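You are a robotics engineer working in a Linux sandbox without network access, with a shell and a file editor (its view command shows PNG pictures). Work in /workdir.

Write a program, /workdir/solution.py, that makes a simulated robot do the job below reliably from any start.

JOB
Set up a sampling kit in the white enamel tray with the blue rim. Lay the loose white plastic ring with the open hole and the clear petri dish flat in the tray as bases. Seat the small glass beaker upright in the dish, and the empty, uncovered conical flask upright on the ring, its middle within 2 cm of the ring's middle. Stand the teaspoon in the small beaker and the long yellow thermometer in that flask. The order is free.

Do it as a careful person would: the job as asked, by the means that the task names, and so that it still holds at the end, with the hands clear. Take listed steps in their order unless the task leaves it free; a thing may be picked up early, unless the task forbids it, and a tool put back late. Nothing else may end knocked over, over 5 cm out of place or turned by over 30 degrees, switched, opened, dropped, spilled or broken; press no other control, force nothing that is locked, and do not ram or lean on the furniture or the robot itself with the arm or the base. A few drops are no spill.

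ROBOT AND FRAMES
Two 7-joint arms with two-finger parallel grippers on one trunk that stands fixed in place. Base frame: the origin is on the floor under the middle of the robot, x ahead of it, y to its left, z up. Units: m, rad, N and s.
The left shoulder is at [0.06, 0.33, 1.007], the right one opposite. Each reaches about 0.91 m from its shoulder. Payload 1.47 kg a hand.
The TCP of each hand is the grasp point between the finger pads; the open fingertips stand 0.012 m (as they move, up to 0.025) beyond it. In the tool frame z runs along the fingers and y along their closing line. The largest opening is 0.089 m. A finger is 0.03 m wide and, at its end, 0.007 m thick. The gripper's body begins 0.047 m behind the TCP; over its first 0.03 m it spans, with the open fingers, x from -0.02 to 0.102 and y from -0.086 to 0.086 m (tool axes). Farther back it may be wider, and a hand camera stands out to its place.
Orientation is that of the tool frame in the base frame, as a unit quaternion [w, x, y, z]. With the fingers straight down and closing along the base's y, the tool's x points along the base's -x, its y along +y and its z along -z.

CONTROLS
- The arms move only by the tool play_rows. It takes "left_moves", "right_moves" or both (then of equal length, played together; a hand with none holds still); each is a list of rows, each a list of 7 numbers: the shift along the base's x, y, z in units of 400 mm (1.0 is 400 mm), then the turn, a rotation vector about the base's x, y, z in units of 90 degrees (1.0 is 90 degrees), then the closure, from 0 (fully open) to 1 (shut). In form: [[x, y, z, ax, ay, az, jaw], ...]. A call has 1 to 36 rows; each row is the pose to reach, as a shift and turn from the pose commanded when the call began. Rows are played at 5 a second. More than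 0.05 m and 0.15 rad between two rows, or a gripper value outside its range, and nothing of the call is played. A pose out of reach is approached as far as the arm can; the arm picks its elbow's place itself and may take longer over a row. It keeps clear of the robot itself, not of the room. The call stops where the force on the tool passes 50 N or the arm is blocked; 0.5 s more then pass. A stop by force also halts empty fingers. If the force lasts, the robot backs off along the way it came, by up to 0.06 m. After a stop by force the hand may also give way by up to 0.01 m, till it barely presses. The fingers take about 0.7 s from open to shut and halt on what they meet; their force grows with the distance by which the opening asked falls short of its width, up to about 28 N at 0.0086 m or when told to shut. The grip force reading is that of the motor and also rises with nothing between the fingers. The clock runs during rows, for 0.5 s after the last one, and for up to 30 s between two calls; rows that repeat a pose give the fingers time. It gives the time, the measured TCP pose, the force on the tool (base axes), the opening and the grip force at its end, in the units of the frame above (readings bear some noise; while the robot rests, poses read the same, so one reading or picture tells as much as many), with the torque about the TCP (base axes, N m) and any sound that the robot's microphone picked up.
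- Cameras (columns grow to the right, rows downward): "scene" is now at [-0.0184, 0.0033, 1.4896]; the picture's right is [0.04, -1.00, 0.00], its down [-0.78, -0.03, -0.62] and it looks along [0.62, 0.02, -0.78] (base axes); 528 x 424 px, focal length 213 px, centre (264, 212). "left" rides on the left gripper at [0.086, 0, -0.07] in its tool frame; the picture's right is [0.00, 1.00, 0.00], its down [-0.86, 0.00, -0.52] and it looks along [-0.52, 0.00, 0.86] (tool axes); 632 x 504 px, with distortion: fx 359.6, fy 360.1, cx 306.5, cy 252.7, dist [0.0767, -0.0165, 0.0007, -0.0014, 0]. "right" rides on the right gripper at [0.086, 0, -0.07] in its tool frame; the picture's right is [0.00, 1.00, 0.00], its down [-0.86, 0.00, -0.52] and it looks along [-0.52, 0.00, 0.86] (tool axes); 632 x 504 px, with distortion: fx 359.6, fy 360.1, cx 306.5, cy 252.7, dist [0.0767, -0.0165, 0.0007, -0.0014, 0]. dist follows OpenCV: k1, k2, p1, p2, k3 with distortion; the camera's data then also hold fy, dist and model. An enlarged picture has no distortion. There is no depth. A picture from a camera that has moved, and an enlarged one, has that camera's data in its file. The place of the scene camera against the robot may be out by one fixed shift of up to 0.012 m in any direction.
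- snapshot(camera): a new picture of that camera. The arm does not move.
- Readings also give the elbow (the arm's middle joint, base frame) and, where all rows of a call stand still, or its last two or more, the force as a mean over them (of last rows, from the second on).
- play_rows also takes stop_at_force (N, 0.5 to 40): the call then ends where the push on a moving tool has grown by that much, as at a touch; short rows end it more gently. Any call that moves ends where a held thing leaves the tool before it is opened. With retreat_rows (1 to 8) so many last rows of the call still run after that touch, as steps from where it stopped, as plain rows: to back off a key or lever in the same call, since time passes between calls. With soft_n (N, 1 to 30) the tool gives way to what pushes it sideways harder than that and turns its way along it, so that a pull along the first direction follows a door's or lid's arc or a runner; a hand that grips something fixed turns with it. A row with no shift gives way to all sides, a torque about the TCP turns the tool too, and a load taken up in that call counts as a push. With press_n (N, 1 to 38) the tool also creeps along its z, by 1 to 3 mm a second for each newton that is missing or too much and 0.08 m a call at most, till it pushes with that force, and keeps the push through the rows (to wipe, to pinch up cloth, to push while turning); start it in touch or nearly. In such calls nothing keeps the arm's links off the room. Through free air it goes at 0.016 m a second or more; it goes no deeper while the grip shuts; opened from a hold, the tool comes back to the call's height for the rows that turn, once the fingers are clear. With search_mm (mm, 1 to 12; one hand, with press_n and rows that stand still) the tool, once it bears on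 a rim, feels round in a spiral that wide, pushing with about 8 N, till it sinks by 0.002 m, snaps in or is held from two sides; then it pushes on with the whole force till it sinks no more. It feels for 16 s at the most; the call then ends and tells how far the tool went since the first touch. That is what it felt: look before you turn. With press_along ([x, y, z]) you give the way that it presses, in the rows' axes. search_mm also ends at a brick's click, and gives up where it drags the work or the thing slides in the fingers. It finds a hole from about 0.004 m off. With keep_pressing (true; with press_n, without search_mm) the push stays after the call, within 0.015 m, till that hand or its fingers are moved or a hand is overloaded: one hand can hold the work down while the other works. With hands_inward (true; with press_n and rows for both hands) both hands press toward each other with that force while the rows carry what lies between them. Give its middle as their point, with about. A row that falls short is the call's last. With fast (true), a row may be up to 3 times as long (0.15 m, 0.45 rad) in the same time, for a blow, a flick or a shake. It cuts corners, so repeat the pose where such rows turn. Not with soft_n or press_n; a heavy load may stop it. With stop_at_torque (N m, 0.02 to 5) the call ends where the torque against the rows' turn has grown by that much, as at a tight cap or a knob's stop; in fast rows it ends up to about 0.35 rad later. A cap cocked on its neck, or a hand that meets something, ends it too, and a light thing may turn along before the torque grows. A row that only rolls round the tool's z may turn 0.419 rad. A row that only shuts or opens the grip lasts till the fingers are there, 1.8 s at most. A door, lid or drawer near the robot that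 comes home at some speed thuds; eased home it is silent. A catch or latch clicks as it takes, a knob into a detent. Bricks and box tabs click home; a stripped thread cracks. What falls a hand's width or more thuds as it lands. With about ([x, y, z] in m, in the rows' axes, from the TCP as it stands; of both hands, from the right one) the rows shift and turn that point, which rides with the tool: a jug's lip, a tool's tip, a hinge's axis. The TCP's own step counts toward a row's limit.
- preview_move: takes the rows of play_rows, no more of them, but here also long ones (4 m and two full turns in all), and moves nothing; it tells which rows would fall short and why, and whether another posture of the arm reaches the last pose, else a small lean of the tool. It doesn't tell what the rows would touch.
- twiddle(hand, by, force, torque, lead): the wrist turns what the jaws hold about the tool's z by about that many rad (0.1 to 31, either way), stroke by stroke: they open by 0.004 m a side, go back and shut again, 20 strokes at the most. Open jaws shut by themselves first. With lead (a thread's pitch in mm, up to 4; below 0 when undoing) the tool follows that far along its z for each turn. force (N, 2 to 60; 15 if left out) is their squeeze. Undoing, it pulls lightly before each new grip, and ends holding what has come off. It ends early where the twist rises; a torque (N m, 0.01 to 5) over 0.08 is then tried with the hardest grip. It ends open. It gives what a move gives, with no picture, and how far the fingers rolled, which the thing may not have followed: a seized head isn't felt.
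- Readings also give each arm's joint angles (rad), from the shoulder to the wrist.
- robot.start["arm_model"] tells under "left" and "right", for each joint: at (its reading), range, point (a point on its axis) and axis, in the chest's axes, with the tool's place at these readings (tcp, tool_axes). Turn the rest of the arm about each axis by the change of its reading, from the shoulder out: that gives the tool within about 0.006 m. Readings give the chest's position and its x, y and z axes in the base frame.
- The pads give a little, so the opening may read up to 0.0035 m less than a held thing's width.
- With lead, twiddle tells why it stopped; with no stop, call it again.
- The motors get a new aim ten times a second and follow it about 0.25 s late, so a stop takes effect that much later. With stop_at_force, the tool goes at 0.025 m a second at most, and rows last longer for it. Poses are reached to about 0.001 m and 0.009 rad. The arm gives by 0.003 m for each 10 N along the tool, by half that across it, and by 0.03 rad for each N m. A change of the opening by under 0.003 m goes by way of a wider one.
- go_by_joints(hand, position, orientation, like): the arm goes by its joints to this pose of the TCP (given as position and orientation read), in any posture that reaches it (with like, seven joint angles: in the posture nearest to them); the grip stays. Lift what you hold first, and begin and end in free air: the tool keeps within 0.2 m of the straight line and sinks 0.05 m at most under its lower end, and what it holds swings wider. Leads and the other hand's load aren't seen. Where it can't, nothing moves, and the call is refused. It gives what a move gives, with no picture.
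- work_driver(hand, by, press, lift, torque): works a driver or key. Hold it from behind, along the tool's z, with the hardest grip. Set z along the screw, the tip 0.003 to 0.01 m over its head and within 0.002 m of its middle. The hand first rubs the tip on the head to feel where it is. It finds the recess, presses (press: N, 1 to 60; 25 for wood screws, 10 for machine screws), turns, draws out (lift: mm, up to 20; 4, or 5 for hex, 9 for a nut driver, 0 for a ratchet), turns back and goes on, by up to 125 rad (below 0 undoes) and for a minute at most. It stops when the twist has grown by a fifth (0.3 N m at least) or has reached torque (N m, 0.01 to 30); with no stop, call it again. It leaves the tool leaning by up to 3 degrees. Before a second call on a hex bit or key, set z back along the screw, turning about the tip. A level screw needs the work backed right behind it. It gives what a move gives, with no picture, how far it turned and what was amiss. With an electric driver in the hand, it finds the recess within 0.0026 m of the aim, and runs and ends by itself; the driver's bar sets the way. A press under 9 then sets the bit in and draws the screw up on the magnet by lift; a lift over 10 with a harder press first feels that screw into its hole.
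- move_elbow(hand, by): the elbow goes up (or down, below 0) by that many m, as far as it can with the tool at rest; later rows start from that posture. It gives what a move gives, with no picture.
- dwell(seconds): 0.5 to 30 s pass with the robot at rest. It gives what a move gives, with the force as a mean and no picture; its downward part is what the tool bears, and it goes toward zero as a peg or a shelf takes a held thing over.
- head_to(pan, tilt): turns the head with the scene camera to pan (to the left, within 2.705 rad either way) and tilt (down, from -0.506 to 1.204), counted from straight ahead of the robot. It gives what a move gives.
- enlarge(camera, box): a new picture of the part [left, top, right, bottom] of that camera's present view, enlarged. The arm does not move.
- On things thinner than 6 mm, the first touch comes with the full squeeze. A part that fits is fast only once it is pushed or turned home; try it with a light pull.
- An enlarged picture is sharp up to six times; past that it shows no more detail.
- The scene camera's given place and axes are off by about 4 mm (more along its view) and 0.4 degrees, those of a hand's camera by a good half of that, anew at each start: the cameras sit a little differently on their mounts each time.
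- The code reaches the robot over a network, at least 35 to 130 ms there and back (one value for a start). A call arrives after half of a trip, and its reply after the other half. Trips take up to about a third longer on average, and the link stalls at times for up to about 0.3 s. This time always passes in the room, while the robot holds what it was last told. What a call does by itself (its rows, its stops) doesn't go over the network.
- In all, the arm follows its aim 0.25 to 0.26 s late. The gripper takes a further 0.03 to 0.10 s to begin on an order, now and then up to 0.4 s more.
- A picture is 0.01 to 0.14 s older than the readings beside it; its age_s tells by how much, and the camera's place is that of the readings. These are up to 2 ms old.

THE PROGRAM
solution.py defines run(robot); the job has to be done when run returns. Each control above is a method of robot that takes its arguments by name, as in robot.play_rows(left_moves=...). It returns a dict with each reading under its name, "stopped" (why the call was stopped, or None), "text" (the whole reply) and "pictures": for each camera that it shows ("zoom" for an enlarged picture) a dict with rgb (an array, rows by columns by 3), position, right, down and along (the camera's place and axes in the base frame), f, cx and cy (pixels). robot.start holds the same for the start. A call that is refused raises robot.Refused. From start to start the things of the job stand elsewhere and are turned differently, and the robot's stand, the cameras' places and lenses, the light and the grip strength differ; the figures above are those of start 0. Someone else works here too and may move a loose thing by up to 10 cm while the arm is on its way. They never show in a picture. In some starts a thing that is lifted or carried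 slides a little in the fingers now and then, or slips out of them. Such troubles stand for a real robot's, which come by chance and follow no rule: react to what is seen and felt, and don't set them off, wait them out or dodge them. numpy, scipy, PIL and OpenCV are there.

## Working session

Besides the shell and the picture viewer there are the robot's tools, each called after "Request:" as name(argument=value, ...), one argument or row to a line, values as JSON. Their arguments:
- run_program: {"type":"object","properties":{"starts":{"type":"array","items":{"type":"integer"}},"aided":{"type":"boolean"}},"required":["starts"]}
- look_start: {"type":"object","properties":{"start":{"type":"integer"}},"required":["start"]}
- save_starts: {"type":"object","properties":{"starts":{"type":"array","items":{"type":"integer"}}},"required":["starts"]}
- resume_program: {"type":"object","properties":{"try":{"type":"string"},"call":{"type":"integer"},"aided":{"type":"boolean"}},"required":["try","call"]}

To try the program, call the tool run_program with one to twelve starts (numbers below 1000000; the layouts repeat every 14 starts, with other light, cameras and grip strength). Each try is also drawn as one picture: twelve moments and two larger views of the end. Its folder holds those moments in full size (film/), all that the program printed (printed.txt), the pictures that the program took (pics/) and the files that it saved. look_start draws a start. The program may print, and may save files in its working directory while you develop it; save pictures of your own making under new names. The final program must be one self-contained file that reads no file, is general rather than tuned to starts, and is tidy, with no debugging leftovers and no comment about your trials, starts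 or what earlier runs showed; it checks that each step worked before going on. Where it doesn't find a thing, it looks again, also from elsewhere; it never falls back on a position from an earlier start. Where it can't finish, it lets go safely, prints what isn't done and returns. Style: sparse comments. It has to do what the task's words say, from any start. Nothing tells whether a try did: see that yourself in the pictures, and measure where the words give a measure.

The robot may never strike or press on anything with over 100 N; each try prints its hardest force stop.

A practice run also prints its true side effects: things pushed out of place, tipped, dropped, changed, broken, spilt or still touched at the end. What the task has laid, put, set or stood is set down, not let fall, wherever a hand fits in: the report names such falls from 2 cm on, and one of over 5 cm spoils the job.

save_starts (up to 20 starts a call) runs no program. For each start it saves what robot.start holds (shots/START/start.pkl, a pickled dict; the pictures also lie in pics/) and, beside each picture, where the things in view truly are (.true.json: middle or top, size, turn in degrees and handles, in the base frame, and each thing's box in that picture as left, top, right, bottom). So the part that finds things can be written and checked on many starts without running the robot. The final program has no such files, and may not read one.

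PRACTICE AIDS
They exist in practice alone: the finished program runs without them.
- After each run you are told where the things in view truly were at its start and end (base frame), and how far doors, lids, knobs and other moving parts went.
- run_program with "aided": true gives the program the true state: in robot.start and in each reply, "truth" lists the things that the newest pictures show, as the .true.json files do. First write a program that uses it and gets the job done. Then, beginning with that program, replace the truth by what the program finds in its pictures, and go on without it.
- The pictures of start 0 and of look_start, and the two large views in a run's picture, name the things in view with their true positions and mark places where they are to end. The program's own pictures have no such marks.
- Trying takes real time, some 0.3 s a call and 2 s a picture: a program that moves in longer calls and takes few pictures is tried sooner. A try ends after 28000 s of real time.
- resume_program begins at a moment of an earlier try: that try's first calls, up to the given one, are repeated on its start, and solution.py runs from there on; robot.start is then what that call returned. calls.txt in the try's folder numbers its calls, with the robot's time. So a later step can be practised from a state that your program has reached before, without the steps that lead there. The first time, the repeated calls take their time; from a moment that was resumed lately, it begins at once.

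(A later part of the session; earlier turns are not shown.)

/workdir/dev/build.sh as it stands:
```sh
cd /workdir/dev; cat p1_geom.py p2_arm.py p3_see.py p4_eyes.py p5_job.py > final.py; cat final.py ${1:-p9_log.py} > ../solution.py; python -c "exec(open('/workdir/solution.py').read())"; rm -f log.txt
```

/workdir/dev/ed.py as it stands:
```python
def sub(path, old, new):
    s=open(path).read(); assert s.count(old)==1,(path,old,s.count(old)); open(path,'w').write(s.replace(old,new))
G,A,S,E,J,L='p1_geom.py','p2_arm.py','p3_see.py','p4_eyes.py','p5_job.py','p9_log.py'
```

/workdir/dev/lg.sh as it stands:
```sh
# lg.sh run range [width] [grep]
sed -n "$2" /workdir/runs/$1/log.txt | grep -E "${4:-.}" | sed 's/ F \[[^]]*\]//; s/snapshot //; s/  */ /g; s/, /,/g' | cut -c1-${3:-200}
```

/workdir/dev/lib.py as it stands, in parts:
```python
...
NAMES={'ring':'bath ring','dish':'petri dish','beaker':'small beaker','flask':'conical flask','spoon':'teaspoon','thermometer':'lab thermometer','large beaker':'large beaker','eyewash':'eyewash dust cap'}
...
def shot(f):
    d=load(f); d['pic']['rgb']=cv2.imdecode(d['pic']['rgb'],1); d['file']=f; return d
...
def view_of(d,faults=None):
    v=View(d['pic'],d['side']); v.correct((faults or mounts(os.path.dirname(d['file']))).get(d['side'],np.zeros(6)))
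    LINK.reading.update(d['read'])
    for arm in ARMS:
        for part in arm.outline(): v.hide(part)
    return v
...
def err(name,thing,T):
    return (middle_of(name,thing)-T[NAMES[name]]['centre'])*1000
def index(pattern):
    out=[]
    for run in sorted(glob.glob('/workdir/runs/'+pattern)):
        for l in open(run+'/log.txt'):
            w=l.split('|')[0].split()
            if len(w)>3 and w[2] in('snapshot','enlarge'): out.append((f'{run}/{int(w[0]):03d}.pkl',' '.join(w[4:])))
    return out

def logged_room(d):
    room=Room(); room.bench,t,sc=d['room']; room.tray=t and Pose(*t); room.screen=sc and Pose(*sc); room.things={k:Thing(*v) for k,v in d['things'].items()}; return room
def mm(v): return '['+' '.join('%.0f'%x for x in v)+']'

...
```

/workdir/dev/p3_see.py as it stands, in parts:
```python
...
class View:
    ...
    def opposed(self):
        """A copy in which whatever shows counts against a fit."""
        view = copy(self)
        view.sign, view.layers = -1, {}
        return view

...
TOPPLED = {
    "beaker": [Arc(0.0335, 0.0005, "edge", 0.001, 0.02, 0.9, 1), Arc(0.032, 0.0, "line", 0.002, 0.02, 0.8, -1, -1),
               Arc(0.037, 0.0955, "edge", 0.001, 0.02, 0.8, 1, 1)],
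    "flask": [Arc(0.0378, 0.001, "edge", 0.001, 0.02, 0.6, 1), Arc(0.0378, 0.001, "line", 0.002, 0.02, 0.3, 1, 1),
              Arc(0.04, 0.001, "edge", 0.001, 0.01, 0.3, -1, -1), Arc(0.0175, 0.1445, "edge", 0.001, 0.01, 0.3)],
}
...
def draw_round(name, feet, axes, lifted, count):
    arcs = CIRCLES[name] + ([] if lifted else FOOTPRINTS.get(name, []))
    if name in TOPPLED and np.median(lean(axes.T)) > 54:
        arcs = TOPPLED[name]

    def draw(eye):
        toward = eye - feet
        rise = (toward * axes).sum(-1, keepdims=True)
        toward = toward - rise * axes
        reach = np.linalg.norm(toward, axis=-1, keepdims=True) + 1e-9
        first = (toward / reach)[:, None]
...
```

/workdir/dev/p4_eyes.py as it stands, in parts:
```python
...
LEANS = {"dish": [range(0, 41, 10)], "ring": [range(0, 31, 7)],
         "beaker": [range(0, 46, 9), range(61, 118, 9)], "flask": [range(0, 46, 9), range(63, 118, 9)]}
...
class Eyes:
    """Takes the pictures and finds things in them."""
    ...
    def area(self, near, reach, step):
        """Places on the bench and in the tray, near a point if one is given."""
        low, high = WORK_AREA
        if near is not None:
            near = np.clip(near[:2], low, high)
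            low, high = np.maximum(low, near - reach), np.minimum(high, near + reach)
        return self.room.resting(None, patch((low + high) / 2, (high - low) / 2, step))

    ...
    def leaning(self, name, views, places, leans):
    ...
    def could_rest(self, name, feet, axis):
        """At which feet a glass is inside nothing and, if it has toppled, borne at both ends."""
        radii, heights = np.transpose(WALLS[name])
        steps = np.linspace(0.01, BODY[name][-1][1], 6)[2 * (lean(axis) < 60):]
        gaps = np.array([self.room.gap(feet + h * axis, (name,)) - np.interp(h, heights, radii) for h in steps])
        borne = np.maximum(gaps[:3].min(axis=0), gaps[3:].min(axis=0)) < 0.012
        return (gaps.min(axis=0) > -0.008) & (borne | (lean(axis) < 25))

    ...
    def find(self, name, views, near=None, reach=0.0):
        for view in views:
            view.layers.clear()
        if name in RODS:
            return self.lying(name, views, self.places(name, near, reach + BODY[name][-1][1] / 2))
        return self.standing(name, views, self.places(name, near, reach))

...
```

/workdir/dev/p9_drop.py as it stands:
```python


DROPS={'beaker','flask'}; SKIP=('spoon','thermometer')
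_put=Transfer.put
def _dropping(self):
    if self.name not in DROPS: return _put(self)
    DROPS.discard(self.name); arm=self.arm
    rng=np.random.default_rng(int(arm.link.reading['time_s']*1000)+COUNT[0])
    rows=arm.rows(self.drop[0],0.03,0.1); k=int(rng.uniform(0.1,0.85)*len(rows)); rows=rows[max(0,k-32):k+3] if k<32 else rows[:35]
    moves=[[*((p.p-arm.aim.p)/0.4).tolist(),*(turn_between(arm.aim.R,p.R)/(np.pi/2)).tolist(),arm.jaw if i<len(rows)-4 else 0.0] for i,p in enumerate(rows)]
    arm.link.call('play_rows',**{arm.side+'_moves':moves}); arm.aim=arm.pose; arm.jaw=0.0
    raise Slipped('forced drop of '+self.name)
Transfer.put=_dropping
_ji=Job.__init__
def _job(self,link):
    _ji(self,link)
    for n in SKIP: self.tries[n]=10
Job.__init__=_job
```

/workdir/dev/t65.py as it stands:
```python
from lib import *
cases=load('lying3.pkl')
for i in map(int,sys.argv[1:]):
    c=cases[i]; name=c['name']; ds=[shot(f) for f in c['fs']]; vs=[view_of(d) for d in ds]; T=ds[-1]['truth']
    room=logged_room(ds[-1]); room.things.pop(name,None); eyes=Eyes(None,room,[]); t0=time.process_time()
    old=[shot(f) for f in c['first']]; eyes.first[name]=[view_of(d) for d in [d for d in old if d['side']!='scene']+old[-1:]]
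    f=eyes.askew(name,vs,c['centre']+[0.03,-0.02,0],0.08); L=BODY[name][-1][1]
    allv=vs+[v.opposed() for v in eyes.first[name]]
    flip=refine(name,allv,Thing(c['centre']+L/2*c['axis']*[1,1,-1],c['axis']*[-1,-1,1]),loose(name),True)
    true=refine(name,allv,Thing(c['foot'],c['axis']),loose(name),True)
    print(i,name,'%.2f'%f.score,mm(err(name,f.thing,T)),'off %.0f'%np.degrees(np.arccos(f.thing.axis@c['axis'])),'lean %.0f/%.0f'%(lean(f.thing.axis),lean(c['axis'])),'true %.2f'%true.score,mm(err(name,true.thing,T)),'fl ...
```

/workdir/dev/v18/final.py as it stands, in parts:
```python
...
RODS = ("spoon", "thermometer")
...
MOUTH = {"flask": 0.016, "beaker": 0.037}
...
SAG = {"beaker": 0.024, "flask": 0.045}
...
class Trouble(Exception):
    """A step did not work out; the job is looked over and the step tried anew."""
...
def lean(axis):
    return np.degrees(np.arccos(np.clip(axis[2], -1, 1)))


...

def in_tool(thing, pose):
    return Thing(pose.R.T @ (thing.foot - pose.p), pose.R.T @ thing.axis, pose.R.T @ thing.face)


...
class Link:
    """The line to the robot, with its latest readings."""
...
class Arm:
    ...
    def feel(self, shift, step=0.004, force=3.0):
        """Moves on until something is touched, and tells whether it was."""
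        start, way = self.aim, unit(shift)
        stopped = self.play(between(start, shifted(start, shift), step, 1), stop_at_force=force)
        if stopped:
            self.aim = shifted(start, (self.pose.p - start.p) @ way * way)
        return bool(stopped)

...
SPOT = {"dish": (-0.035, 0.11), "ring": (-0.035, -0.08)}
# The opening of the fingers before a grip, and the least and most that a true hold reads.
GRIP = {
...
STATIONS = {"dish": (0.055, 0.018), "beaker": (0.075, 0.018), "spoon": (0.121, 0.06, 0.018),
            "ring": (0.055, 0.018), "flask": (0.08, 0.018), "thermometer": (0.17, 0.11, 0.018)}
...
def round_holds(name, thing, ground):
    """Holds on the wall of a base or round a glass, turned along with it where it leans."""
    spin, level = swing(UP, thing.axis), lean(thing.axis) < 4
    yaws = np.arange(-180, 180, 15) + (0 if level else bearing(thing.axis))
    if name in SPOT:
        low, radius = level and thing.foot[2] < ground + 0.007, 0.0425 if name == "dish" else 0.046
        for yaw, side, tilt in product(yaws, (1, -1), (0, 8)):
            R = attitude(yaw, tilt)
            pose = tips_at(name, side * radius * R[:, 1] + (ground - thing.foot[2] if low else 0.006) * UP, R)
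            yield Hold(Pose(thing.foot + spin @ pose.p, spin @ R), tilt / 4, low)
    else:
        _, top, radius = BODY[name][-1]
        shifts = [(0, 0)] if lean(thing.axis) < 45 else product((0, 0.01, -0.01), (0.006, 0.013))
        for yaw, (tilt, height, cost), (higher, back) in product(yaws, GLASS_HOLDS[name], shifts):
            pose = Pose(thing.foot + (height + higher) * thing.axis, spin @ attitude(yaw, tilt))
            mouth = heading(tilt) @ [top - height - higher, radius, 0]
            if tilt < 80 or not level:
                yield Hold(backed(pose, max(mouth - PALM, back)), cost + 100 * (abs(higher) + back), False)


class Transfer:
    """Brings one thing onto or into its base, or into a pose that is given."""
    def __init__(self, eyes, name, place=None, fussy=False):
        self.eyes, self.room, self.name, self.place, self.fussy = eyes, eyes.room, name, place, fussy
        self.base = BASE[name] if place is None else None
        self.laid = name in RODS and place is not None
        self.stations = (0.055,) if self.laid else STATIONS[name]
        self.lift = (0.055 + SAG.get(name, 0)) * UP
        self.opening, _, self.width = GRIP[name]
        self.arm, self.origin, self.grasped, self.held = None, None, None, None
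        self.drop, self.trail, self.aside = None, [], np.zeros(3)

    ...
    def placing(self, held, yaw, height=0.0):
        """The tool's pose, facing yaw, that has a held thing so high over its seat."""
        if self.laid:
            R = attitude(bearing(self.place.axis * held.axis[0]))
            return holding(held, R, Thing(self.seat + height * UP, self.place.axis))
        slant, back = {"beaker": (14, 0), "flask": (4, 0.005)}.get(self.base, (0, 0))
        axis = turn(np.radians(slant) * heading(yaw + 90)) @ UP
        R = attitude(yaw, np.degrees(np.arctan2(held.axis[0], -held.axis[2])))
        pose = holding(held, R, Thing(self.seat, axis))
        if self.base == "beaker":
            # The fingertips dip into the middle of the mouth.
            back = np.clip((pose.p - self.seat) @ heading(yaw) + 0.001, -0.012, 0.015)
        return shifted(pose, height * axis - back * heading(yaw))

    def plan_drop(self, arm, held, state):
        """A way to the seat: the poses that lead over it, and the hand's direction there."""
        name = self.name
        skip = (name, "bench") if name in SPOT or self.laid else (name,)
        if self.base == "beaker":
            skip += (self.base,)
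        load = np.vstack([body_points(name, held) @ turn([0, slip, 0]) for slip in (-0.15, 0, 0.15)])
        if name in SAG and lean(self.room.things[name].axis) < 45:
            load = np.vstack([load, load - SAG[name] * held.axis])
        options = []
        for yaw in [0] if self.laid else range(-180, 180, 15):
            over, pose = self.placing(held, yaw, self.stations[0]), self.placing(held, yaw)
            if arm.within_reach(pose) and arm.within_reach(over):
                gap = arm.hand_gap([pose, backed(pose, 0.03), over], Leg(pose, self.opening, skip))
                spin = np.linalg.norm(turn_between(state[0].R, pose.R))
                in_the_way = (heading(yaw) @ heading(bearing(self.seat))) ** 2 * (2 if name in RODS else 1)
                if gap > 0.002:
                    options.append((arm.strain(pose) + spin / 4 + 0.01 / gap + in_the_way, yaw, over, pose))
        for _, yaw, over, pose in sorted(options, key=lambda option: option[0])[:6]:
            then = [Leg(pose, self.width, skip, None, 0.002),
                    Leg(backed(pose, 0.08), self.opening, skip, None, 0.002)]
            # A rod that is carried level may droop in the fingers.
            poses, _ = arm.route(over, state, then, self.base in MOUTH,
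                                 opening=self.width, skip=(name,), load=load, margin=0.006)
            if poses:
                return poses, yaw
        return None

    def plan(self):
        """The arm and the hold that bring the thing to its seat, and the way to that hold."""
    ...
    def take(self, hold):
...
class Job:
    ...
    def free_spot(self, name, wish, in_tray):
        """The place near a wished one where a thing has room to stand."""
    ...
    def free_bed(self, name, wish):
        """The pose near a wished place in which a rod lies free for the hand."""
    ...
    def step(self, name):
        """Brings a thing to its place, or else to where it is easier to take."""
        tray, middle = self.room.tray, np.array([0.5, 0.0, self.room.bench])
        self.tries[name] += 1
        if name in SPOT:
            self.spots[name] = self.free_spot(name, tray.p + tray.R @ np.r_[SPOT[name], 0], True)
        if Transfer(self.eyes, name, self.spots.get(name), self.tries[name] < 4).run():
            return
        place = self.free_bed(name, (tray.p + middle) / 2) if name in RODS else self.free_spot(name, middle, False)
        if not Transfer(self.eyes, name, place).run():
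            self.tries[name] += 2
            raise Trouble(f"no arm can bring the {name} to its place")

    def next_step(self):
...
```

```bash
cd /workdir/dev; export OMP_NUM_THREADS=1; cat > t67.py <<'E'
from lib import *
import itertools
# chance scores of toppled glass, and the upright find, at final surveys
for run in sys.argv[1:]:
    idx=[(f,t) for f,t in index(run) if t.startswith('survey')]
    groups=[(tag,[f for f,_ in g]) for tag,g in itertools.groupby(idx,key=lambda x:x[1])]
    ds=[shot(f) for f in groups[-1][1]]; T=ds[-1]['truth']; vs=[view_of(d) for d in ds]
    old=[shot(f) for f in groups[0][1]]; first=[view_of(d) for d in [d for d in old if d['side']!='scene']+old[-1:]]
    for name in MOUTH:
        room=logged_room(ds[-1]); [room.things.pop(n,None) for n in (name,*RODS)]; eyes=Eyes(None,room,[]); c=np.array(T[NAMES[name]]['centre'])
        f=eyes.leaning(name,vs+[v.opposed() for v in first],eyes.area(c,0.1,0.005),LEANS[name][1])
        print(run,name,'upright %.2f'%eyes.find(name,vs,c,0.03).score,'toppled %.2f'%f.score,mm(err(name,f.thing,T)),flush=True)
E
(python t65.py 2 3 16 11 5 8 > o1.txt &  python t67.py 021_start55 021_start57 021_start60 021_start62 > o2.txt; wait); cat o1.txt o2.txt
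```

```text
2 beaker 0.61 [-0 -1 2] off 3 lean 90/88 true 0.61 [-0 -1 2] flip 0.45 32s
3 beaker 0.64 [0 -1 4] off 3 lean 86/88 true 0.64 [0 -1 4] flip 0.52 35s
16 beaker 0.56 [-1 1 3] off 4 lean 85/88 true 0.55 [-1 1 3] flip 0.46 38s
11 beaker 0.62 [-0 -1 -0] off 2 lean 86/88 true 0.61 [-1 -1 1] flip 0.55 40s
5 flask 0.36 [2 -1 4] off 7 lean 98/97 true 0.34 [1 -1 -2] flip 0.17 43s
8 flask 0.36 [1 -1 -2] off 4 lean 99/97 true 0.36 [1 -1 -2] flip 0.11 41s
021_start55 flask upright 0.47 toppled 0.23 [53 16 -60]
021_start55 beaker upright 0.53 toppled 0.28 [70 26 4]
021_start57 flask upright 0.45 toppled 0.27 [13 -8 -55]
021_start57 beaker upright 0.52 toppled 0.28 [-57 14 -6]
021_start60 flask upright 0.47 toppled 0.23 [21 -0 -55]
021_start60 beaker upright 0.63 toppled 0.27 [11 4 -4]
021_start62 flask upright 0.38 toppled 0.27 [10 -8 -52]
021_start62 beaker upright 0.51 toppled 0.29 [-4 23 3]
```

```bash
cd /workdir/dev; export OMP_NUM_THREADS=1; python - <<'E'
from ed import *
sub(G,'''def in_tool(thing, pose):''','''def toppled(name, axis):
    return name in MOUTH and np.median(lean(axis)) > 54


def in_tool(thing, pose):''')
sub(S,'''    if name in TOPPLED and np.median(lean(axes.T)) > 54:''','''    if toppled(name, axes.T):''')
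sub(E,'''[2 * (lean(axis) < 60):]''','''[0 if toppled(name, axis) else 2:]''')
sub(J,'''        shifts = [(0, 0)] if lean(thing.axis) < 45 else product((0, 0.01, -0.01), (0.006, 0.013))''',
'''        shifts = product((0, 0.01, -0.01), (0.006, 0.013)) if toppled(name, thing.axis) else [(0, 0)]''')
sub(J,'''        self.laid = name in RODS and place is not None
        self.stations = (0.055,) if self.laid else STATIONS[name]
''','''        self.laid = name in RODS and place is not None
        self.by_feel = self.laid or toppled(name, self.room.things[name].axis)
        self.stations = (0.055,) if self.by_feel else STATIONS[name]
''')
sub(J,'''        if name in SAG and lean(self.room.things[name].axis) < 45:''','''        if name in SAG and not self.by_feel:''')
sub(J,'''        if self.laid:
            return arm.feel(''','''        if self.by_feel:
            return arm.feel(''')
sub(J,'''        """Brings a thing to its place, or else to where it is easier to take."""
        tray, middle = self.room.tray, np.array([0.5, 0.0, self.room.bench])
        self.tries[name] += 1
        if name in SPOT:
            self.spots[name] = self.free_spot(name, tray.p + tray.R @ np.r_[SPOT[name], 0], True)
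        if Transfer(self.eyes, name, self.spots.get(name), self.tries[name] < 4).run():
            return
        place = self.free_bed(name, (tray.p + middle) / 2) if name in RODS else self.free_spot(name, middle, False)
        if not Transfer(self.eyes, name, place).run():
            self.tries[name] += 2
            raise Trouble(f"no arm can bring the {name} to its place")
''','''        """Brings a thing to its place, or else to where it is easier to take; a toppled glass is stood up."""
        tray = self.room.tray
        self.tries[name] += 1
        if name in SPOT:
            self.spots[name] = self.free_spot(name, tray.p + tray.R @ np.r_[SPOT[name], 0], True)
        if not toppled(name, self.room.things[name].axis):
            if Transfer(self.eyes, name, self.spots.get(name), self.tries[name] < 4).run():
                return
        for x, y in HANDY:
            wish = np.array([x, y, self.room.bench])
            place = self.free_bed(name, (tray.p + wish) / 2) if name in RODS else self.free_spot(name, wish, False)
            if Transfer(self.eyes, name, place).run():
                return
        self.tries[name] += 2
        raise Trouble(f"no arm can bring the {name} to its place")
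''')
sub(J,'''# The opening of the fingers before a grip''','''# Places within easy reach, for a thing that cannot be brought to its own in one go.
HANDY = ((0.5, 0.0), (0.6, -0.08), (0.6, 0.2))
# The opening of the fingers before a grip''')
E
cat t60.py; grep -n "spoon\|therm" /workdir/runs/022_start56/log.txt | head -3; grep -E "TROUBLE|plan " /workdir/runs/022_start56/log.txt | cut -c1-150 | head -60
```

```text
from lib import *
# planning coverage for toppled glass
def homed(job):
    for a in job.arms:
        x,y,z,w=Rotation.from_matrix(a.home.R).as_quat()
        a.link.reading.update({a.side+'_position':a.home.p,a.side+'_orientation':[w,x,y,z],a.side+'_joint angles':a.posture}); a.aim=a.home
name=sys.argv[1]; rng=np.random.default_rng(int(sys.argv[2])); res=[]
runs=sorted(glob.glob('/workdir/runs/021*'))
for k in range(int(sys.argv[3])):
    run=os.path.basename(runs[k%len(runs)]); f=[f for f,t in index(run) if t=='ready '+name][0]
    job,d=setup(f[len('/workdir/runs/'):-4]); homed(job); room=job.room
    a,b=room.things[name].foot,room.things[BASE[name]].foot; L=BODY[name][-1][1]
    radii,hs=np.transpose(WALLS[name]); H=np.linspace(0.01,L,10); R=np.interp(H,hs,radii)
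    while True:
        p=room.resting(None,a+rng.uniform(0,1)*(b-a)+rng.normal(0,0.05,3)); yaw=rng.uniform(-180,180); ok=False
        if p[0]<0.35: continue
        for t in np.radians(np.arange(100 if name=='flask' else 88,60,-2)):
            ax=np.sin(t)*heading(yaw)+np.cos(t)*UP; th=Thing(p-L/2*ax*[1,1,0]+UP*(BODY[name][0][2]*np.sin(t)+(0.003 if name=='flask' else -0.003)),ax)
            g=room.gap(th.foot+H[:,None]*ax,(name,))-R
            if g.min()>-0.004: ok=True; break
        if ok: break
    room.things[name]=th; t0=time.process_time(); kind='direct'
    out=Transfer(job.eyes,name).plan()
    if not out:
        kind='relay'; out=Transfer(job.eyes,name,job.free_spot(name,np.array([0.5,0,0.85]),False)).plan()
    res.append(kind if out else 'none')
    o=''
    if not out:
        tr=Transfer(job.eyes,name); c=[0,0,0,0,0]; best=-1
        for hold,arm in product(round_holds(name,th,0.85),job.arms):
            leg=Leg(hold.pose,tr.opening,(name,),None,0.002); gap=arm.hand_gap([backed(hold.pose,d) for d in(0,0.02,0.05)],leg)
            c[0]+=gap>0.002
            if arm.within_reach(hold.pose):
                c[1]+=1; best=max(best,gap)
                if gap>0.002:
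                    c[2]+=1
                    if arm.strain(hold.pose)<99: c[3]+=1
                    poses,state=arm.route(backed(hold.pose,0.09),then=[leg,leg._replace(to=shifted(hold.pose,tr.lift),opening=tr.width)],opening=tr.opening)
                    c[4]+=poses is not None
        o='clear %d reach %d both %d nottwisted %d routed %d'%tuple(c)+' best gap %.3f'%best
    if out:
        h=in_tool(th,out[1].pose); o='%s tilt %.0f down %.0f height %.3f'%(out[0].side,np.degrees(np.arctan2(h.axis[0],-h.axis[2])),180-lean(out[1].pose.R[:,2]),-h.foot@h.axis)
    print(run[-2:],middle_of(name,th).round(2),'rim %.2f'%room.from_rim(p),'yaw %.0f lean %.0f'%(yaw,lean(ax)),res[-1],o,'%.1fs'%(time.process_time()-t0),flush=True)
print({k:res.count(k) for k in set(res)})
27:    find spoon 0.60 [0.446 0.14  0.859] lean 92 err [-2, 0, -2] 1.7s
28:    settle spoon True stayed 0.00 err [-2, 0, -2] 0.0s
29:    find thermometer 0.52 [0.591 0.265 0.857] lean 90 err [1, 0, -2] 1.3s
    plan dish left yaw -15 tilt 0 n 1 1.6s
    plan beaker left yaw -90 tilt 60 n 1 1.8s
TROUBLE forced drop of beaker
    plan beaker right yaw 112 tilt 20 n 1 5.1s
TROUBLE the dish is out of sight
    plan beaker right yaw 108 tilt 21 n 1 6.6s
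TROUBLE the beaker does not go onto its seat
    plan beaker left yaw 102 tilt 31 n 1 6.7s
TROUBLE the beaker does not go onto its seat
    plan beaker left yaw 100 tilt 29 n 1 4.2s
    plan ring left yaw -45 tilt 0 n 1 2.5s
    plan flask NONE 4.2s
    plan flask left yaw 0 tilt 60 n 1 0.9s
TROUBLE forced drop of flask
    plan flask left yaw 84 tilt 8 n 1 3.5s
TROUBLE the ring is out of sight
    plan flask left yaw 62 tilt 55 n 1 3.9s
```

```bash
cd /workdir/dev; export OMP_NUM_THREADS=1; python - <<'E'
from ed import *
sub('t60.py','''    out=Transfer(job.eyes,name).plan()
    if not out:
        kind='relay'; out=Transfer(job.eyes,name,job.free_spot(name,np.array([0.5,0,0.85]),False)).plan()
''','''    for kind,(x,y) in enumerate(HANDY):
        out=Transfer(job.eyes,name,job.free_spot(name,np.array([x,y,0.85]),False)).plan()
        if out: break
''')
E
(python t60.py flask 1 20 > o1.txt & python t60.py beaker 2 20 > o2.txt; wait); cat o1.txt o2.txt
cat >> p9_drop.py <<'E'
_uncapped=Link.call
def _capped(self,name,**kw):
    if COUNT[0]>330 or time.process_time()>900: raise RuntimeError('cap')
    return _uncapped(self,name,**kw)
Link.call=_capped
E
```

```text
53 [0.47 0.12 0.9 ] rim -0.11 yaw 166 lean 90 0 right tilt 60 down 30 height 0.125 9.8s
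54 [ 0.67 -0.02  0.88] rim 0.10 yaw 41 lean 100 none clear 0 reach 314 both 0 nottwisted 0 routed 0 best gap -0.041 8.0s
55 [0.57 0.11 0.9 ] rim -0.07 yaw -158 lean 90 0 left tilt 75 down 21 height 0.125 8.7s
56 [0.49 0.02 0.9 ] rim 0.04 yaw 122 lean 84 0 right tilt 45 down 39 height 0.126 8.6s
57 [0.61 0.01 0.88] rim 0.11 yaw 115 lean 100 0 right tilt 90 down 10 height 0.122 5.8s
58 [ 0.59 -0.15  0.88] rim 0.15 yaw -10 lean 100 none clear 20 reach 421 both 10 nottwisted 10 routed 2 best gap 0.012 12.5s
59 [ 0.68 -0.07  0.88] rim 0.18 yaw 121 lean 100 0 right tilt 75 down 25 height 0.125 6.1s
60 [ 0.53 -0.15  0.88] rim 0.11 yaw 167 lean 100 0 right tilt 60 down 40 height 0.128 16.4s
61 [ 0.71 -0.19  0.92] rim 0.22 yaw -66 lean 62 0 right tilt 90 down 31 height 0.112 3.1s
62 [0.56 0.13 0.92] rim -0.01 yaw -86 lean 72 0 left tilt 30 down 47 height 0.127 22.3s
63 [ 0.46 -0.09  0.88] rim 0.10 yaw 81 lean 100 0 right tilt 75 down 25 height 0.125 6.7s
64 [ 0.62 -0.06  0.88] rim 0.13 yaw -92 lean 100 none clear 6 reach 1079 both 6 nottwisted 6 routed 2 best gap 0.010 19.4s
53 [ 0.55 -0.1   0.88] rim 0.11 yaw 71 lean 100 0 right tilt 90 down 10 height 0.122 5.5s
54 [ 0.64 -0.12  0.88] rim 0.19 yaw -16 lean 100 none clear 0 reach 256 both 0 nottwisted 0 routed 0 best gap -0.001 7.7s
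55 [ 0.68 -0.05  0.88] rim 0.10 yaw -19 lean 100 none clear 0 reach 193 both 0 nottwisted 0 routed 0 best gap -0.001 7.5s
56 [ 0.56 -0.1   0.88] rim 0.16 yaw -67 lean 100 0 right tilt 90 down 10 height 0.122 4.7s
57 [ 0.63 -0.06  0.88] rim 0.17 yaw 105 lean 100 0 right tilt 90 down 10 height 0.122 5.9s
58 [ 0.58 -0.12  0.88] rim 0.13 yaw 2 lean 100 none clear 2 reach 446 both 2 nottwisted 2 routed 0 best gap 0.005 9.5s
59 [0.56 0.17 0.9 ] rim -0.07 yaw -135 lean 88 0 left tilt 45 down 45 height 0.131 8.9s
60 [ 0.43 -0.12  0.88] rim 0.09 yaw 8 lean 100 0 right tilt 75 down 25 height 0.125 4.6s
{0: 14, 'none': 6}
53 [0.42 0.22 0.89] rim -0.10 yaw 57 lean 88 0 left tilt 60 down 31 height 0.068 5.8s
54 [ 0.52 -0.07  0.89] rim 0.13 yaw 52 lean 88 0 right tilt 75 down 13 height 0.066 5.3s
55 [0.6  0.25 0.89] rim -0.10 yaw 69 lean 88 0 left tilt 60 down 31 height 0.068 3.7s
56 [ 0.44 -0.11  0.89] rim 0.17 yaw 120 lean 82 0 right tilt 60 down 26 height 0.068 9.2s
57 [0.51 0.35 0.89] rim -0.10 yaw 2 lean 88 0 left tilt 60 down 31 height 0.068 3.2s
58 [ 0.49 -0.23  0.89] rim 0.23 yaw -19 lean 88 none clear 24 reach 546 both 22 nottwisted 22 routed 18 best gap 0.021 26.4s
59 [ 0.42 -0.04  0.89] rim 0.14 yaw 8 lean 88 0 right tilt 60 down 28 height 0.068 7.0s
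60 [0.4  0.09 0.9 ] rim -0.08 yaw -159 lean 74 0 left tilt 60 down 14 height 0.068 10.1s
61 [ 0.52 -0.13  0.89] rim 0.14 yaw -113 lean 86 0 left tilt 75 down 18 height 0.066 5.2s
62 [0.46 0.2  0.9 ] rim -0.08 yaw 117 lean 74 0 right tilt 75 down 1 height 0.066 7.6s
63 [ 0.54 -0.13  0.89] rim 0.15 yaw -179 lean 88 0 left tilt 60 down 31 height 0.068 8.6s
64 [0.53 0.11 0.9 ] rim -0.05 yaw -11 lean 78 none clear 18 reach 490 both 15 nottwisted 15 routed 12 best gap 0.013 19.4s
53 [0.44 0.09 0.9 ] rim -0.08 yaw -93 lean 72 0 left tilt 60 down 12 height 0.068 10.2s
54 [ 0.51 -0.22  0.89] rim 0.29 yaw 76 lean 88 0 right tilt 60 down 28 height 0.068 7.6s
55 [0.53 0.19 0.89] rim -0.12 yaw -28 lean 88 0 left tilt 60 down 28 height 0.068 5.0s
56 [0.51 0.21 0.89] rim -0.13 yaw 138 lean 88 0 right tilt 60 down 31 height 0.068 6.8s
57 [ 0.48 -0.12  0.89] rim 0.24 yaw 167 lean 80 0 right tilt 75 down 15 height 0.066 9.9s
58 [ 0.52 -0.16  0.89] rim 0.16 yaw -83 lean 88 0 right tilt 75 down 13 height 0.066 7.4s
59 [0.51 0.31 0.89] rim -0.11 yaw -92 lean 82 0 left tilt 60 down 26 height 0.068 9.7s
60 [0.49 0.18 0.89] rim -0.12 yaw -56 lean 88 0 left tilt 60 down 31 height 0.068 9.6s
{0: 18, 'none': 2}
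```

```bash
cd /workdir/dev; export OMP_NUM_THREADS=1; cat p9_drop.py | tail -8; sh build.sh /dev/null; wc -l ../solution.py; grep -n "HANDY\|by_feel\|toppled" final.py
```

```text
    _ji(self,link)
    for n in SKIP: self.tries[n]=10
Job.__init__=_job
_uncapped=Link.call
def _capped(self,name,**kw):
    if COUNT[0]>330 or time.process_time()>900: raise RuntimeError('cap')
    return _uncapped(self,name,**kw)
Link.call=_capped
1724 ../solution.py
125:def toppled(name, axis):
731:    if toppled(name, axes.T):
1073:        """At which feet a glass is inside nothing and, if it has toppled, borne at both ends."""
1075:        steps = np.linspace(0.01, BODY[name][-1][1], 6)[0 if toppled(name, axis) else 2:]
1231:HANDY = ((0.5, 0.0), (0.6, -0.08), (0.6, 0.2))
1298:        shifts = product((0, 0.01, -0.01), (0.006, 0.013)) if toppled(name, thing.axis) else [(0, 0)]
1313:        self.by_feel = self.laid or toppled(name, self.room.things[name].axis)
1314:        self.stations = (0.055,) if self.by_feel else STATIONS[name]
1347:        if name in SAG and not self.by_feel:
1480:        if self.by_feel:
1673:        """Brings a thing to its place, or else to where it is easier to take; a toppled glass is stood up."""
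1678:        if not toppled(name, self.room.things[name].axis):
1681:        for x, y in HANDY:
```

```bash
cd /workdir/dev; export OMP_NUM_THREADS=1; sed -i 's/COUNT\[0\]>330 or time.process_time()>900/COUNT[0]>340 or time.process_time()>800/' p9_drop.py; cat p9_log.py p9_drop.py > p9_x.py; sh build.sh p9_x.py
```

```text
(no output)
```

Request:
run_program(
  starts=[53,59,57,60],
  aided=true,
)

```text
start 53: the program ran to its end; ended at 550 s after 171 calls; force stops 0; side effects: beaker tipped; cupboard flask tipped; cupboard flask was dropped, not set down; picture: runs/023_start53/film.png
truly, at the start (base frame, m): bath ring middle [0.404, -0.06, 0.856], turned 180.0 degrees; enamel tray top [0.465, 0.215, 0.853], turned 180.0 degrees; petri dish middle [0.564, -0.06, 0.857], turned 180.0 degrees; small beaker middle [0.458, -0.206, 0.898], turned 131.0 degrees; conical flask middle [0.634, -0.186, 0.922], turned 169.0 degrees; teaspoon middle [0.412, 0.095, 0.861], turned 180.0 degrees; lab thermometer middle [0.554, 0.22, 0.859], turned -90.0 degrees; paper cover middle [0.524, -0.475, 1.009], turned -157.0 degrees; paper cover middle [0.404, -0.554, 1.013], turned -177.0 degrees
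truly, at the end (base frame, m): bath ring middle [0.426, 0.192, 0.86], turned -120.0 degrees; enamel tray top [0.465, 0.215, 0.853], turned -180.0 degrees; petri dish middle [0.429, 0.325, 0.861], turned -135.0 degrees; small beaker middle [0.544, -0.195, 0.887], turned 85.0 degrees; conical flask middle [0.63, 0.01, 0.88], turned 47.0 degrees; teaspoon middle [0.412, 0.095, 0.861], turned 180.0 degrees; lab thermometer middle [0.554, 0.22, 0.86], turned -90.0 degrees; paper cover middle [0.404, -0.554, 1.013], turned -177.0 degrees; paper cover middle [0.524, -0.475, 1.009], turned -157.0 degrees; paper cover middle [0.521, -0.605, 1.009], turned -156.0 degrees; large wort flask middle [0.404, -0.554, 0.938], turned -177.0 degrees; paper cover middle [0.522, -0.72, 1.01], turned -177.0 degrees; large water flask middle [0.524, -0.475, 0.938], turned -157.0 degrees; paper cover middle [0.627, -0.475, 0.98], turned -177.0 degrees; large water flask middle [0.521, -0.605, 0.938], turned -156.0 degrees; large wort flask middle [0.522, -0.72, 0.938], turned -177.0 degrees
truly, parts that move: eyewash dust cap turns from 0 (shut) to 110 (open) degrees: -0 at the start, -0 to -0 on the way, -0 at the end; eyewash lever turns from 0 (shut) to 16 (open) degrees: 0 at the start, 0 to 0 on the way, 0 at the end; tools drawer slides from 0 (shut) to 360 (open) mm: 0 at the start, 0 to 0 on the way, 0 at the end; first bench drawer slides from 0 (shut) to 360 (open) mm: 68 at the start, 68 to 68 on the way, 68 at the end; soap pump slides from 0 (shut) to 13 (open) mm: -0 at the start, -0 to -0 on the way, -0 at the end
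Looking again: forced drop of beaker
Looking again: no arm can bring the beaker to its place
Looking again: no arm can bring the beaker to its place
Looking again: forced drop of flask
Looking again: no arm can bring the flask to its place
Looking again: no arm can bring the flask to its place
Looking again: no arm can bring the beaker to its place
EXC RuntimeError('cap')
calls 171 cpu 801

start 59: the program ran to its end; ended at 531 s after 192 calls; force stops 0; side effects: none; picture: runs/023_start59/film.png
truly, at the start (base frame, m): bath ring middle [0.56, -0.168, 0.856], turned 85.0 degrees; enamel tray top [0.551, 0.3, 0.853], turned 180.0 degrees; petri dish middle [0.642, 0.025, 0.857], turned -67.0 degrees; small beaker middle [0.417, -0.256, 0.898], turned -104.0 degrees; conical flask middle [0.745, -0.205, 0.922], turned 108.0 degrees; teaspoon middle [0.498, 0.18, 0.861], turned 180.0 degrees; lab thermometer middle [0.64, 0.305, 0.859], turned -90.0 degrees
truly, at the end (base frame, m): bath ring middle [0.515, 0.274, 0.86], turned 38.0 degrees; petri dish middle [0.515, 0.411, 0.861], turned -67.0 degrees; small beaker middle [0.516, 0.41, 0.906], turned -39.0 degrees; conical flask middle [0.518, 0.275, 0.939], turned -153.0 degrees; teaspoon middle [0.499, 0.18, 0.861], turned 179.0 degrees; lab thermometer middle [0.64, 0.305, 0.859], turned -90.0 degrees; paper cover middle [0.454, -0.604, 1.013], turned -177.0 degrees; paper cover middle [0.574, -0.525, 1.009], turned -157.0 degrees; paper cover middle [0.571, -0.655, 1.009], turned -156.0 degrees; large wort flask middle [0.454, -0.604, 0.938], turned -177.0 degrees; large water flask middle [0.574, -0.525, 0.938], turned -157.0 degrees; paper cover middle [0.572, -0.77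, 1.01], turned -177.0 degrees; large water flask middle [0.571, -0.655, 0.938], turned -156.0 degrees; small water flask middle [0.677, -0.525, 0.921], turned -177.0 degrees; enamel tray middle [0.551, 0.3, 0.868], turned 180.0 degrees
truly, parts that move: eyewash dust cap turns from 0 (shut) to 110 (open) degrees: -0 at the start, -0 to -0 on the way, -0 at the end; eyewash lever turns from 0 (shut) to 16 (open) degrees: 0 at the start, 0 to 0 on the way, 0 at the end; right tap knob turns from 0 (shut) to 120 (open) degrees: 0 at the start, 0 to 0 on the way, 0 at the end; tools drawer slides from 0 (shut) to 360 (open) mm: 0 at the start, 0 to 0 on the way, 0 at the end; first bench drawer slides from 0 (shut) to 360 (open) mm: 68 at the start, 68 to 68 on the way, 68 at the end; gooseneck tap knob turns from 0 (shut) to 120 (open) degrees: 0 at the start, 0 to 0 on the way, 0 at the end
Looking again: the dish has slipped out
Looking again: forced drop of beaker
Looking again: forced drop of flask
Not done: spoon, thermometer
calls 192 cpu 366

start 57: the program ran to its end; ended at 494 s after 186 calls; force stops 0; side effects: none; picture: runs/023_start57/film.png
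truly, at the start (base frame, m): bath ring middle [0.429, -0.065, 0.856], turned 177.0 degrees; enamel tray top [0.551, 0.315, 0.853], turned 180.0 degrees; petri dish middle [0.584, -0.184, 0.857], turned 76.0 degrees; small beaker middle [0.414, -0.233, 0.898], turned 179.0 degrees; conical flask middle [0.705, -0.233, 0.922], turned -164.0 degrees; teaspoon middle [0.498, 0.195, 0.861], turned 180.0 degrees; lab thermometer middle [0.64, 0.32, 0.859], turned -90.0 degrees; enamel tray middle [0.551, 0.315, 0.868], turned 180.0 degrees
truly, at the end (base frame, m): bath ring middle [0.516, 0.289, 0.86], turned 175.0 degrees; petri dish middle [0.516, 0.425, 0.861], turned 17.0 degrees; small beaker middle [0.515, 0.425, 0.906], turned 103.0 degrees; conical flask middle [0.516, 0.291, 0.939], turned -64.0 degrees; teaspoon middle [0.498, 0.195, 0.861], turned 180.0 degrees; lab thermometer middle [0.64, 0.32, 0.859], turned -90.0 degrees; paper cover middle [0.454, -0.604, 1.013], turned -177.0 degrees; paper cover middle [0.574, -0.525, 1.009], turned -157.0 degrees; paper cover middle [0.571, -0.655, 1.009], turned -156.0 degrees; large wort flask middle [0.454, -0.604, 0.938], turned -177.0 degrees; large water flask middle [0.574, -0.525, 0.938], turned -157.0 degrees; paper cover middle [0.677, -0.525, 0.98], turned -177.0 degrees; paper cover middle [0.572, -0.77, 1.01], turned -177.0 degrees; large water flask middle [0.571, -0.655, 0.938], turned -156.0 degrees; enamel tray middle [0.551, 0.315, 0.868], turned 180.0 degrees; small water flask middle [0.677, -0.525, 0.921], turned -177.0 degrees
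truly, parts that move: eyewash dust cap turns from 0 (shut) to 110 (open) degrees: -0 at the start, -0 to -0 on the way, -0 at the end; eyewash lever turns from 0 (shut) to 16 (open) degrees: 0 at the start, 0 to 0 on the way, 0 at the end; first bench drawer slides from 0 (shut) to 360 (open) mm: 68 at the start, 68 to 68 on the way, 68 at the end; tools drawer slides from 0 (shut) to 360 (open) mm: 0 at the start, 0 to 0 on the way, 0 at the end; soap pump slides from 0 (shut) to 13 (open) mm: -0 at the start, -0 to -0 on the way, -0 at the end; gooseneck tap knob turns from 0 (shut) to 120 (open) degrees: 0 at the start, 0 to 0 on the way, 0 at the end; right tap knob turns from 0 (shut) to 120 (open) degrees: 0 at the start, 0 to 0 on the way, 0 at the end
Looking again: forced drop of beaker
Looking again: forced drop of flask
Not done: spoon, thermometer
calls 186 cpu 328

start 60: the program ran to its end; ended at 438 s after 154 calls; force stops 0; side effects: beaker tipped; cupboard flask tipped; beaker was dropped, not set down; cupboard flask was dropped, not set down; picture: runs/023_start60/film.png
truly, at the start (base frame, m): bath ring middle [0.408, -0.11, 0.856], turned 180.0 degrees; enamel tray top [0.469, 0.165, 0.853], turned 180.0 degrees; petri dish middle [0.554, -0.115, 0.857], turned -164.0 degrees; small beaker middle [0.385, -0.255, 0.898], turned -136.0 degrees; conical flask middle [0.598, -0.256, 0.922], turned -70.0 degrees; teaspoon middle [0.416, 0.045, 0.861], turned 180.0 degrees; lab thermometer middle [0.558, 0.17, 0.859], turned -90.0 degrees; enamel tray middle [0.469, 0.165, 0.868], turned 180.0 degrees; paper cover middle [0.524, -0.525, 1.009], turned -157.0 degrees; large beaker middle [0.718, 0.013, 0.95], turned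 -168.0 degrees; eyewash dust cap middle [0.757, -0.155, 1.102], turned to -0.0 degrees (shut 0.0, open 110.0)
truly, at the end (base frame, m): bath ring middle [0.439, 0.139, 0.86], turned 179.0 degrees; enamel tray top [0.469, 0.165, 0.853], turned 180.0 degrees; petri dish middle [0.433, 0.275, 0.861], turned -166.0 degrees; conical flask middle [0.638, -0.151, 0.88], turned 172.0 degrees; teaspoon middle [0.416, 0.045, 0.861], turned 180.0 degrees; lab thermometer middle [0.558, 0.17, 0.859], turned -90.0 degrees; paper cover middle [0.404, -0.604, 1.013], turned -177.0 degrees; paper cover middle [0.524, -0.525, 1.009], turned -157.0 degrees; paper cover middle [0.521, -0.655, 1.009], turned -156.0 degrees; large wort flask middle [0.404, -0.604, 0.938], turned -177.0 degrees; large water flask middle [0.524, -0.525, 0.938], turned -157.0 degrees; paper cover middle [0.627, -0.525, 0.98], turned -177.0 degrees; paper cover middle [0.522, -0.77, 1.01], turned -177.0 degrees; large water flask middle [0.521, -0.655, 0.938], turned -156.0 degrees; small water flask middle [0.627, -0.525, 0.921], turned -177.0 degrees; large wort flask middle [0.522, -0.77, 0.938], turned -177.0 degrees
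truly, parts that move: eyewash dust cap turns from 0 (shut) to 110 (open) degrees: -0 at the start, -0 to -0 on the way, -0 at the end; eyewash lever turns from 0 (shut) to 16 (open) degrees: 0 at the start, 0 to 0 on the way, 0 at the end; tools drawer slides from 0 (shut) to 360 (open) mm: 0 at the start, 0 to 0 on the way, 0 at the end; first bench drawer slides from 0 (shut) to 360 (open) mm: 68 at the start, 68 to 68 on the way, 68 at the end
Looking again: forced drop of beaker
Looking again: forced drop of flask
Looking again: no arm can bring the flask to its place
Looking again: no arm can bring the flask to its place
Looking again: no arm can bring the flask to its place
Not done: spoon, flask, thermometer
calls 154 cpu 827
```

```bash
cd /workdir/dev; export OMP_NUM_THREADS=1; sh build.sh /dev/null; for r in 53 59 57 60; do echo == $r; sh lg.sh 023_start$r '1,$p' 170 'TROUBLE|plan |askew|lower|t[4-9][0-9]|t1[0-9][0-9]' | head -42; done
```

```text
== 53
 plan dish left yaw -75 tilt 0 n 1 2.3s
 lower dish True yaw -30 above 0.0024 4.5s
 plan beaker left yaw -90 tilt 60 n 1 2.3s
48 141.4 l 12 [0.4439,0.067,0.9963] open 0.0888 ['ring [0.403,-0.062,0.856] y179 t0 z0.85','beaker [0.549,-0.144,0.887] y-83 t88 z0.831']
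TROUBLE forced drop of beaker
49 142.7 l 3 [0.4444,0.0668,0.9962] open 0.0888 ['beaker [0.544,-0.17,0.887] y-72 t88 z0.841']
 askew beaker 0.17 [ 0.335 -0.022 0.908] lean 116 err [-209,148,21] 52.1s
 plan beaker NONE 0.1s
 plan beaker NONE 0.1s
 plan beaker NONE 0.1s
 plan beaker NONE 0.1s
TROUBLE no arm can bring the beaker to its place
 askew beaker 0.22 [ 0.366 -0.042 0.905] lean 5 err [-178,128,18] 50.6s
 plan beaker NONE 0.1s
 plan beaker NONE 0.1s
 plan beaker NONE 0.1s
 plan beaker NONE 0.1s
TROUBLE no arm can bring the beaker to its place
 askew beaker 0.16 [ 0.366 -0.054 0.905] lean 20 err [-178,116,18] 50.0s
 plan ring right yaw 30 tilt 0 n 3 3.0s
 lower ring True yaw 90 above 0.0011 5.5s
 plan flask right yaw -15 tilt 30 n 3 2.7s
118 370.2 r 10 [0.5592,-0.0476,1.0707] open 0.0885 ['beaker [0.544,-0.194,0.887] y85 t88 z0.834','flask [0.634,0.011,0.88] y34 t99 z0.815']
TROUBLE forced drop of flask
119 371.6 r 3 [0.5591,-0.0474,1.0706] open 0.0705 ['flask [0.63,0.01,0.88] y47 t99 z0.82']
 askew flask 0.42 [0.631 0.009 0.879] lean 100 err [1,-1,-1] 78.2s
 askew beaker 0.29 [0.415 0.183 0.894] lean 6 err [-129,378,7] 54.5s
 plan flask NONE 4.5s
 plan flask NONE 3.3s
 plan flask NONE 3.3s
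TROUBLE no arm can bring the flask to its place
 askew flask 0.43 [0.632 0.009 0.877] lean 101 err [2,-1,-3] 72.6s
 askew beaker 0.29 [0.417 0.176 0.893] lean 10 err [-127,371,6] 57.5s
 plan flask NONE 3.1s
 plan flask NONE 2.6s
 plan flask NONE 3.5s
TROUBLE no arm can bring the flask to its place
 askew flask 0.40 [0.633 0.009 0.877] lean 99 err [3,-1,-3] 78.6s
 askew beaker 0.30 [0.407 0.182 0.896] lean 17 err [-137,377,9] 61.8s
 plan beaker NONE 0.1s
 plan beaker NONE 0.1s
 plan beaker NONE 0.1s
== 59
 plan dish left yaw -30 tilt 0 n 1 1.7s
TROUBLE the dish has slipped out
 askew dish 0.40 [0.631 0.004 0.844] lean 14 err [-1,-8,-13] 50.5s
 plan dish left yaw -30 tilt 0 n 1 1.8s
 lower dish True yaw -30 above 0.0028 5.5s
 plan beaker left yaw -90 tilt 60 n 1 1.7s
TROUBLE forced drop of beaker
 askew beaker 0.66 [0.467 0.145 0.909] lean 14 err [0,1,1] 54.0s
 plan beaker left yaw -105 tilt 46 n 1 2.7s
 lower beaker True yaw -60 above 0.0021 8.0s
 plan ring left yaw -15 tilt 0 n 1 1.1s
 lower ring True yaw -60 above 0.0007 6.4s
 plan flask right yaw -15 tilt 30 n 1 1.1s
TROUBLE forced drop of flask
 askew flask 0.57 [ 0.554 -0.018 0.921] lean 2 err [-2,1,-1] 74.8s
 plan flask right yaw 14 tilt 28 n 1 3.0s
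 lower flask True yaw 75 above -0.0006 9.7s
== 57
 plan dish left yaw 0 tilt 8 n 1 1.2s
 lower dish True yaw -60 above 0.0012 4.8s
 plan beaker left yaw -90 tilt 60 n 1 2.2s
48 142.5 l 14 [0.4598,0.0734,0.9983] open 0.0888 ['beaker [0.535,0.046,0.887] y-29 t88 z0.835']
TROUBLE forced drop of beaker
49 144.4 l 3 [0.4594,0.0748,0.9982] open 0.0888 ['beaker [0.539,0.044,0.887] y-28 t88 z0.833']
 askew beaker 0.64 [0.539 0.045 0.886] lean 88 err [0,1,-1] 69.9s
 plan beaker right yaw 65 tilt 2 n 1 5.0s
70 214.5 r 8 [0.5452,0.0573,0.9709] open 0.0692 ['beaker [0.539,0.043,0.966] y-28 t88 z0.912']
 lower beaker True yaw -15 above 0.0012 0.0s
 plan beaker left yaw 30 tilt 60 n 1 3.3s
 lower beaker True yaw -60 above -0.0004 11.9s
 plan ring left yaw -45 tilt 0 n 1 2.2s
 lower ring True yaw -45 above 0.0014 5.9s
 plan flask right yaw -15 tilt 30 n 1 1.4s
TROUBLE forced drop of flask
 askew flask 0.50 [ 0.674 -0.188 0.918] lean 3 err [-1,1,-4] 81.5s
 plan flask right yaw -15 tilt 27 n 1 1.3s
 lower flask True yaw 75 above -0.0037 8.1s
== 60
 plan dish left yaw -15 tilt 0 n 1 3.3s
 lower dish True yaw -15 above 0.0015 3.9s
 plan beaker left yaw -105 tilt 60 n 1 2.2s
49 140.5 l 13 [0.4133,0.0485,0.9973] open 0.0879 ['beaker [0.194,-0.073,0.205] y-110 t86 z0.155']
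TROUBLE forced drop of beaker
50 141.7 l 3 [0.4133,0.0481,0.9973] open 0.0879 ['heard: thud'] ['beaker [0.163,-0.337,0.037] y-108 t88 z-0.003']
51 144.0 l 9 [0.417,0.0876,1.0658] open 0.0879 ['beaker [-0.399,-0.921,0.037] y23 t88 z-0.019']
52 148.2 l 18 [0.3687,0.4992,1.2164] open 0.0879 ['beaker [-1.383,-0.698,0.037] y-41 t88 z-0.016']
53 150.4 l 8 [0.3565,0.2354,1.2304] open 0.0879 ['beaker [-1.376,-0.703,0.036] y-47 t88 z-0.011']
 askew beaker 0.18 [0.37 0.004 0.911] lean 11 err [1746,707,875] 45.1s
 plan ring left yaw -60 tilt 0 n 1 2.6s
 lower ring True yaw -60 above 0.0003 5.4s
 plan flask right yaw -30 tilt 30 n 1 3.0s
95 260.9 r 16 [0.5058,-0.03,1.07] open 0.0882 ['flask [0.638,-0.151,0.88] y172 t99 z0.825']
TROUBLE forced drop of flask
 askew flask 0.50 [ 0.637 -0.15 0.881] lean 101 err [-1,1,1] 79.7s
 askew beaker 0.30 [0.414 0.121 0.897] lean 27 err [1790,824,861] 52.7s
 plan flask NONE 1.5s
 plan flask NONE 1.3s
 plan flask NONE 1.2s
TROUBLE no arm can bring the flask to its place
 askew flask 0.45 [ 0.637 -0.15 0.881] lean 101 err [-1,1,1] 77.3s
 askew beaker 0.29 [0.436 0.129 0.871] lean 18 err [1812,832,835] 51.7s
 plan flask NONE 1.3s
 plan flask NONE 1.4s
 plan flask NONE 1.2s
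TROUBLE no arm can bring the flask to its place
 askew flask 0.49 [ 0.638 -0.15 0.881] lean 101 err [0,1,1] 77.3s
 askew beaker 0.26 [0.42 0.125 0.892] lean 21 err [1796,828,856] 52.5s
 plan flask NONE 1.6s
 plan flask NONE 1.7s
 plan flask NONE 1.6s
TROUBLE no arm can bring the flask to its place
 askew flask 0.48 [ 0.637 -0.15 0.881] lean 101 err [-1,1,1] 75.3s
 askew beaker 0.23 [0.427 0.132 0.894] lean 10 err [1803,835,858] 54.3s
```

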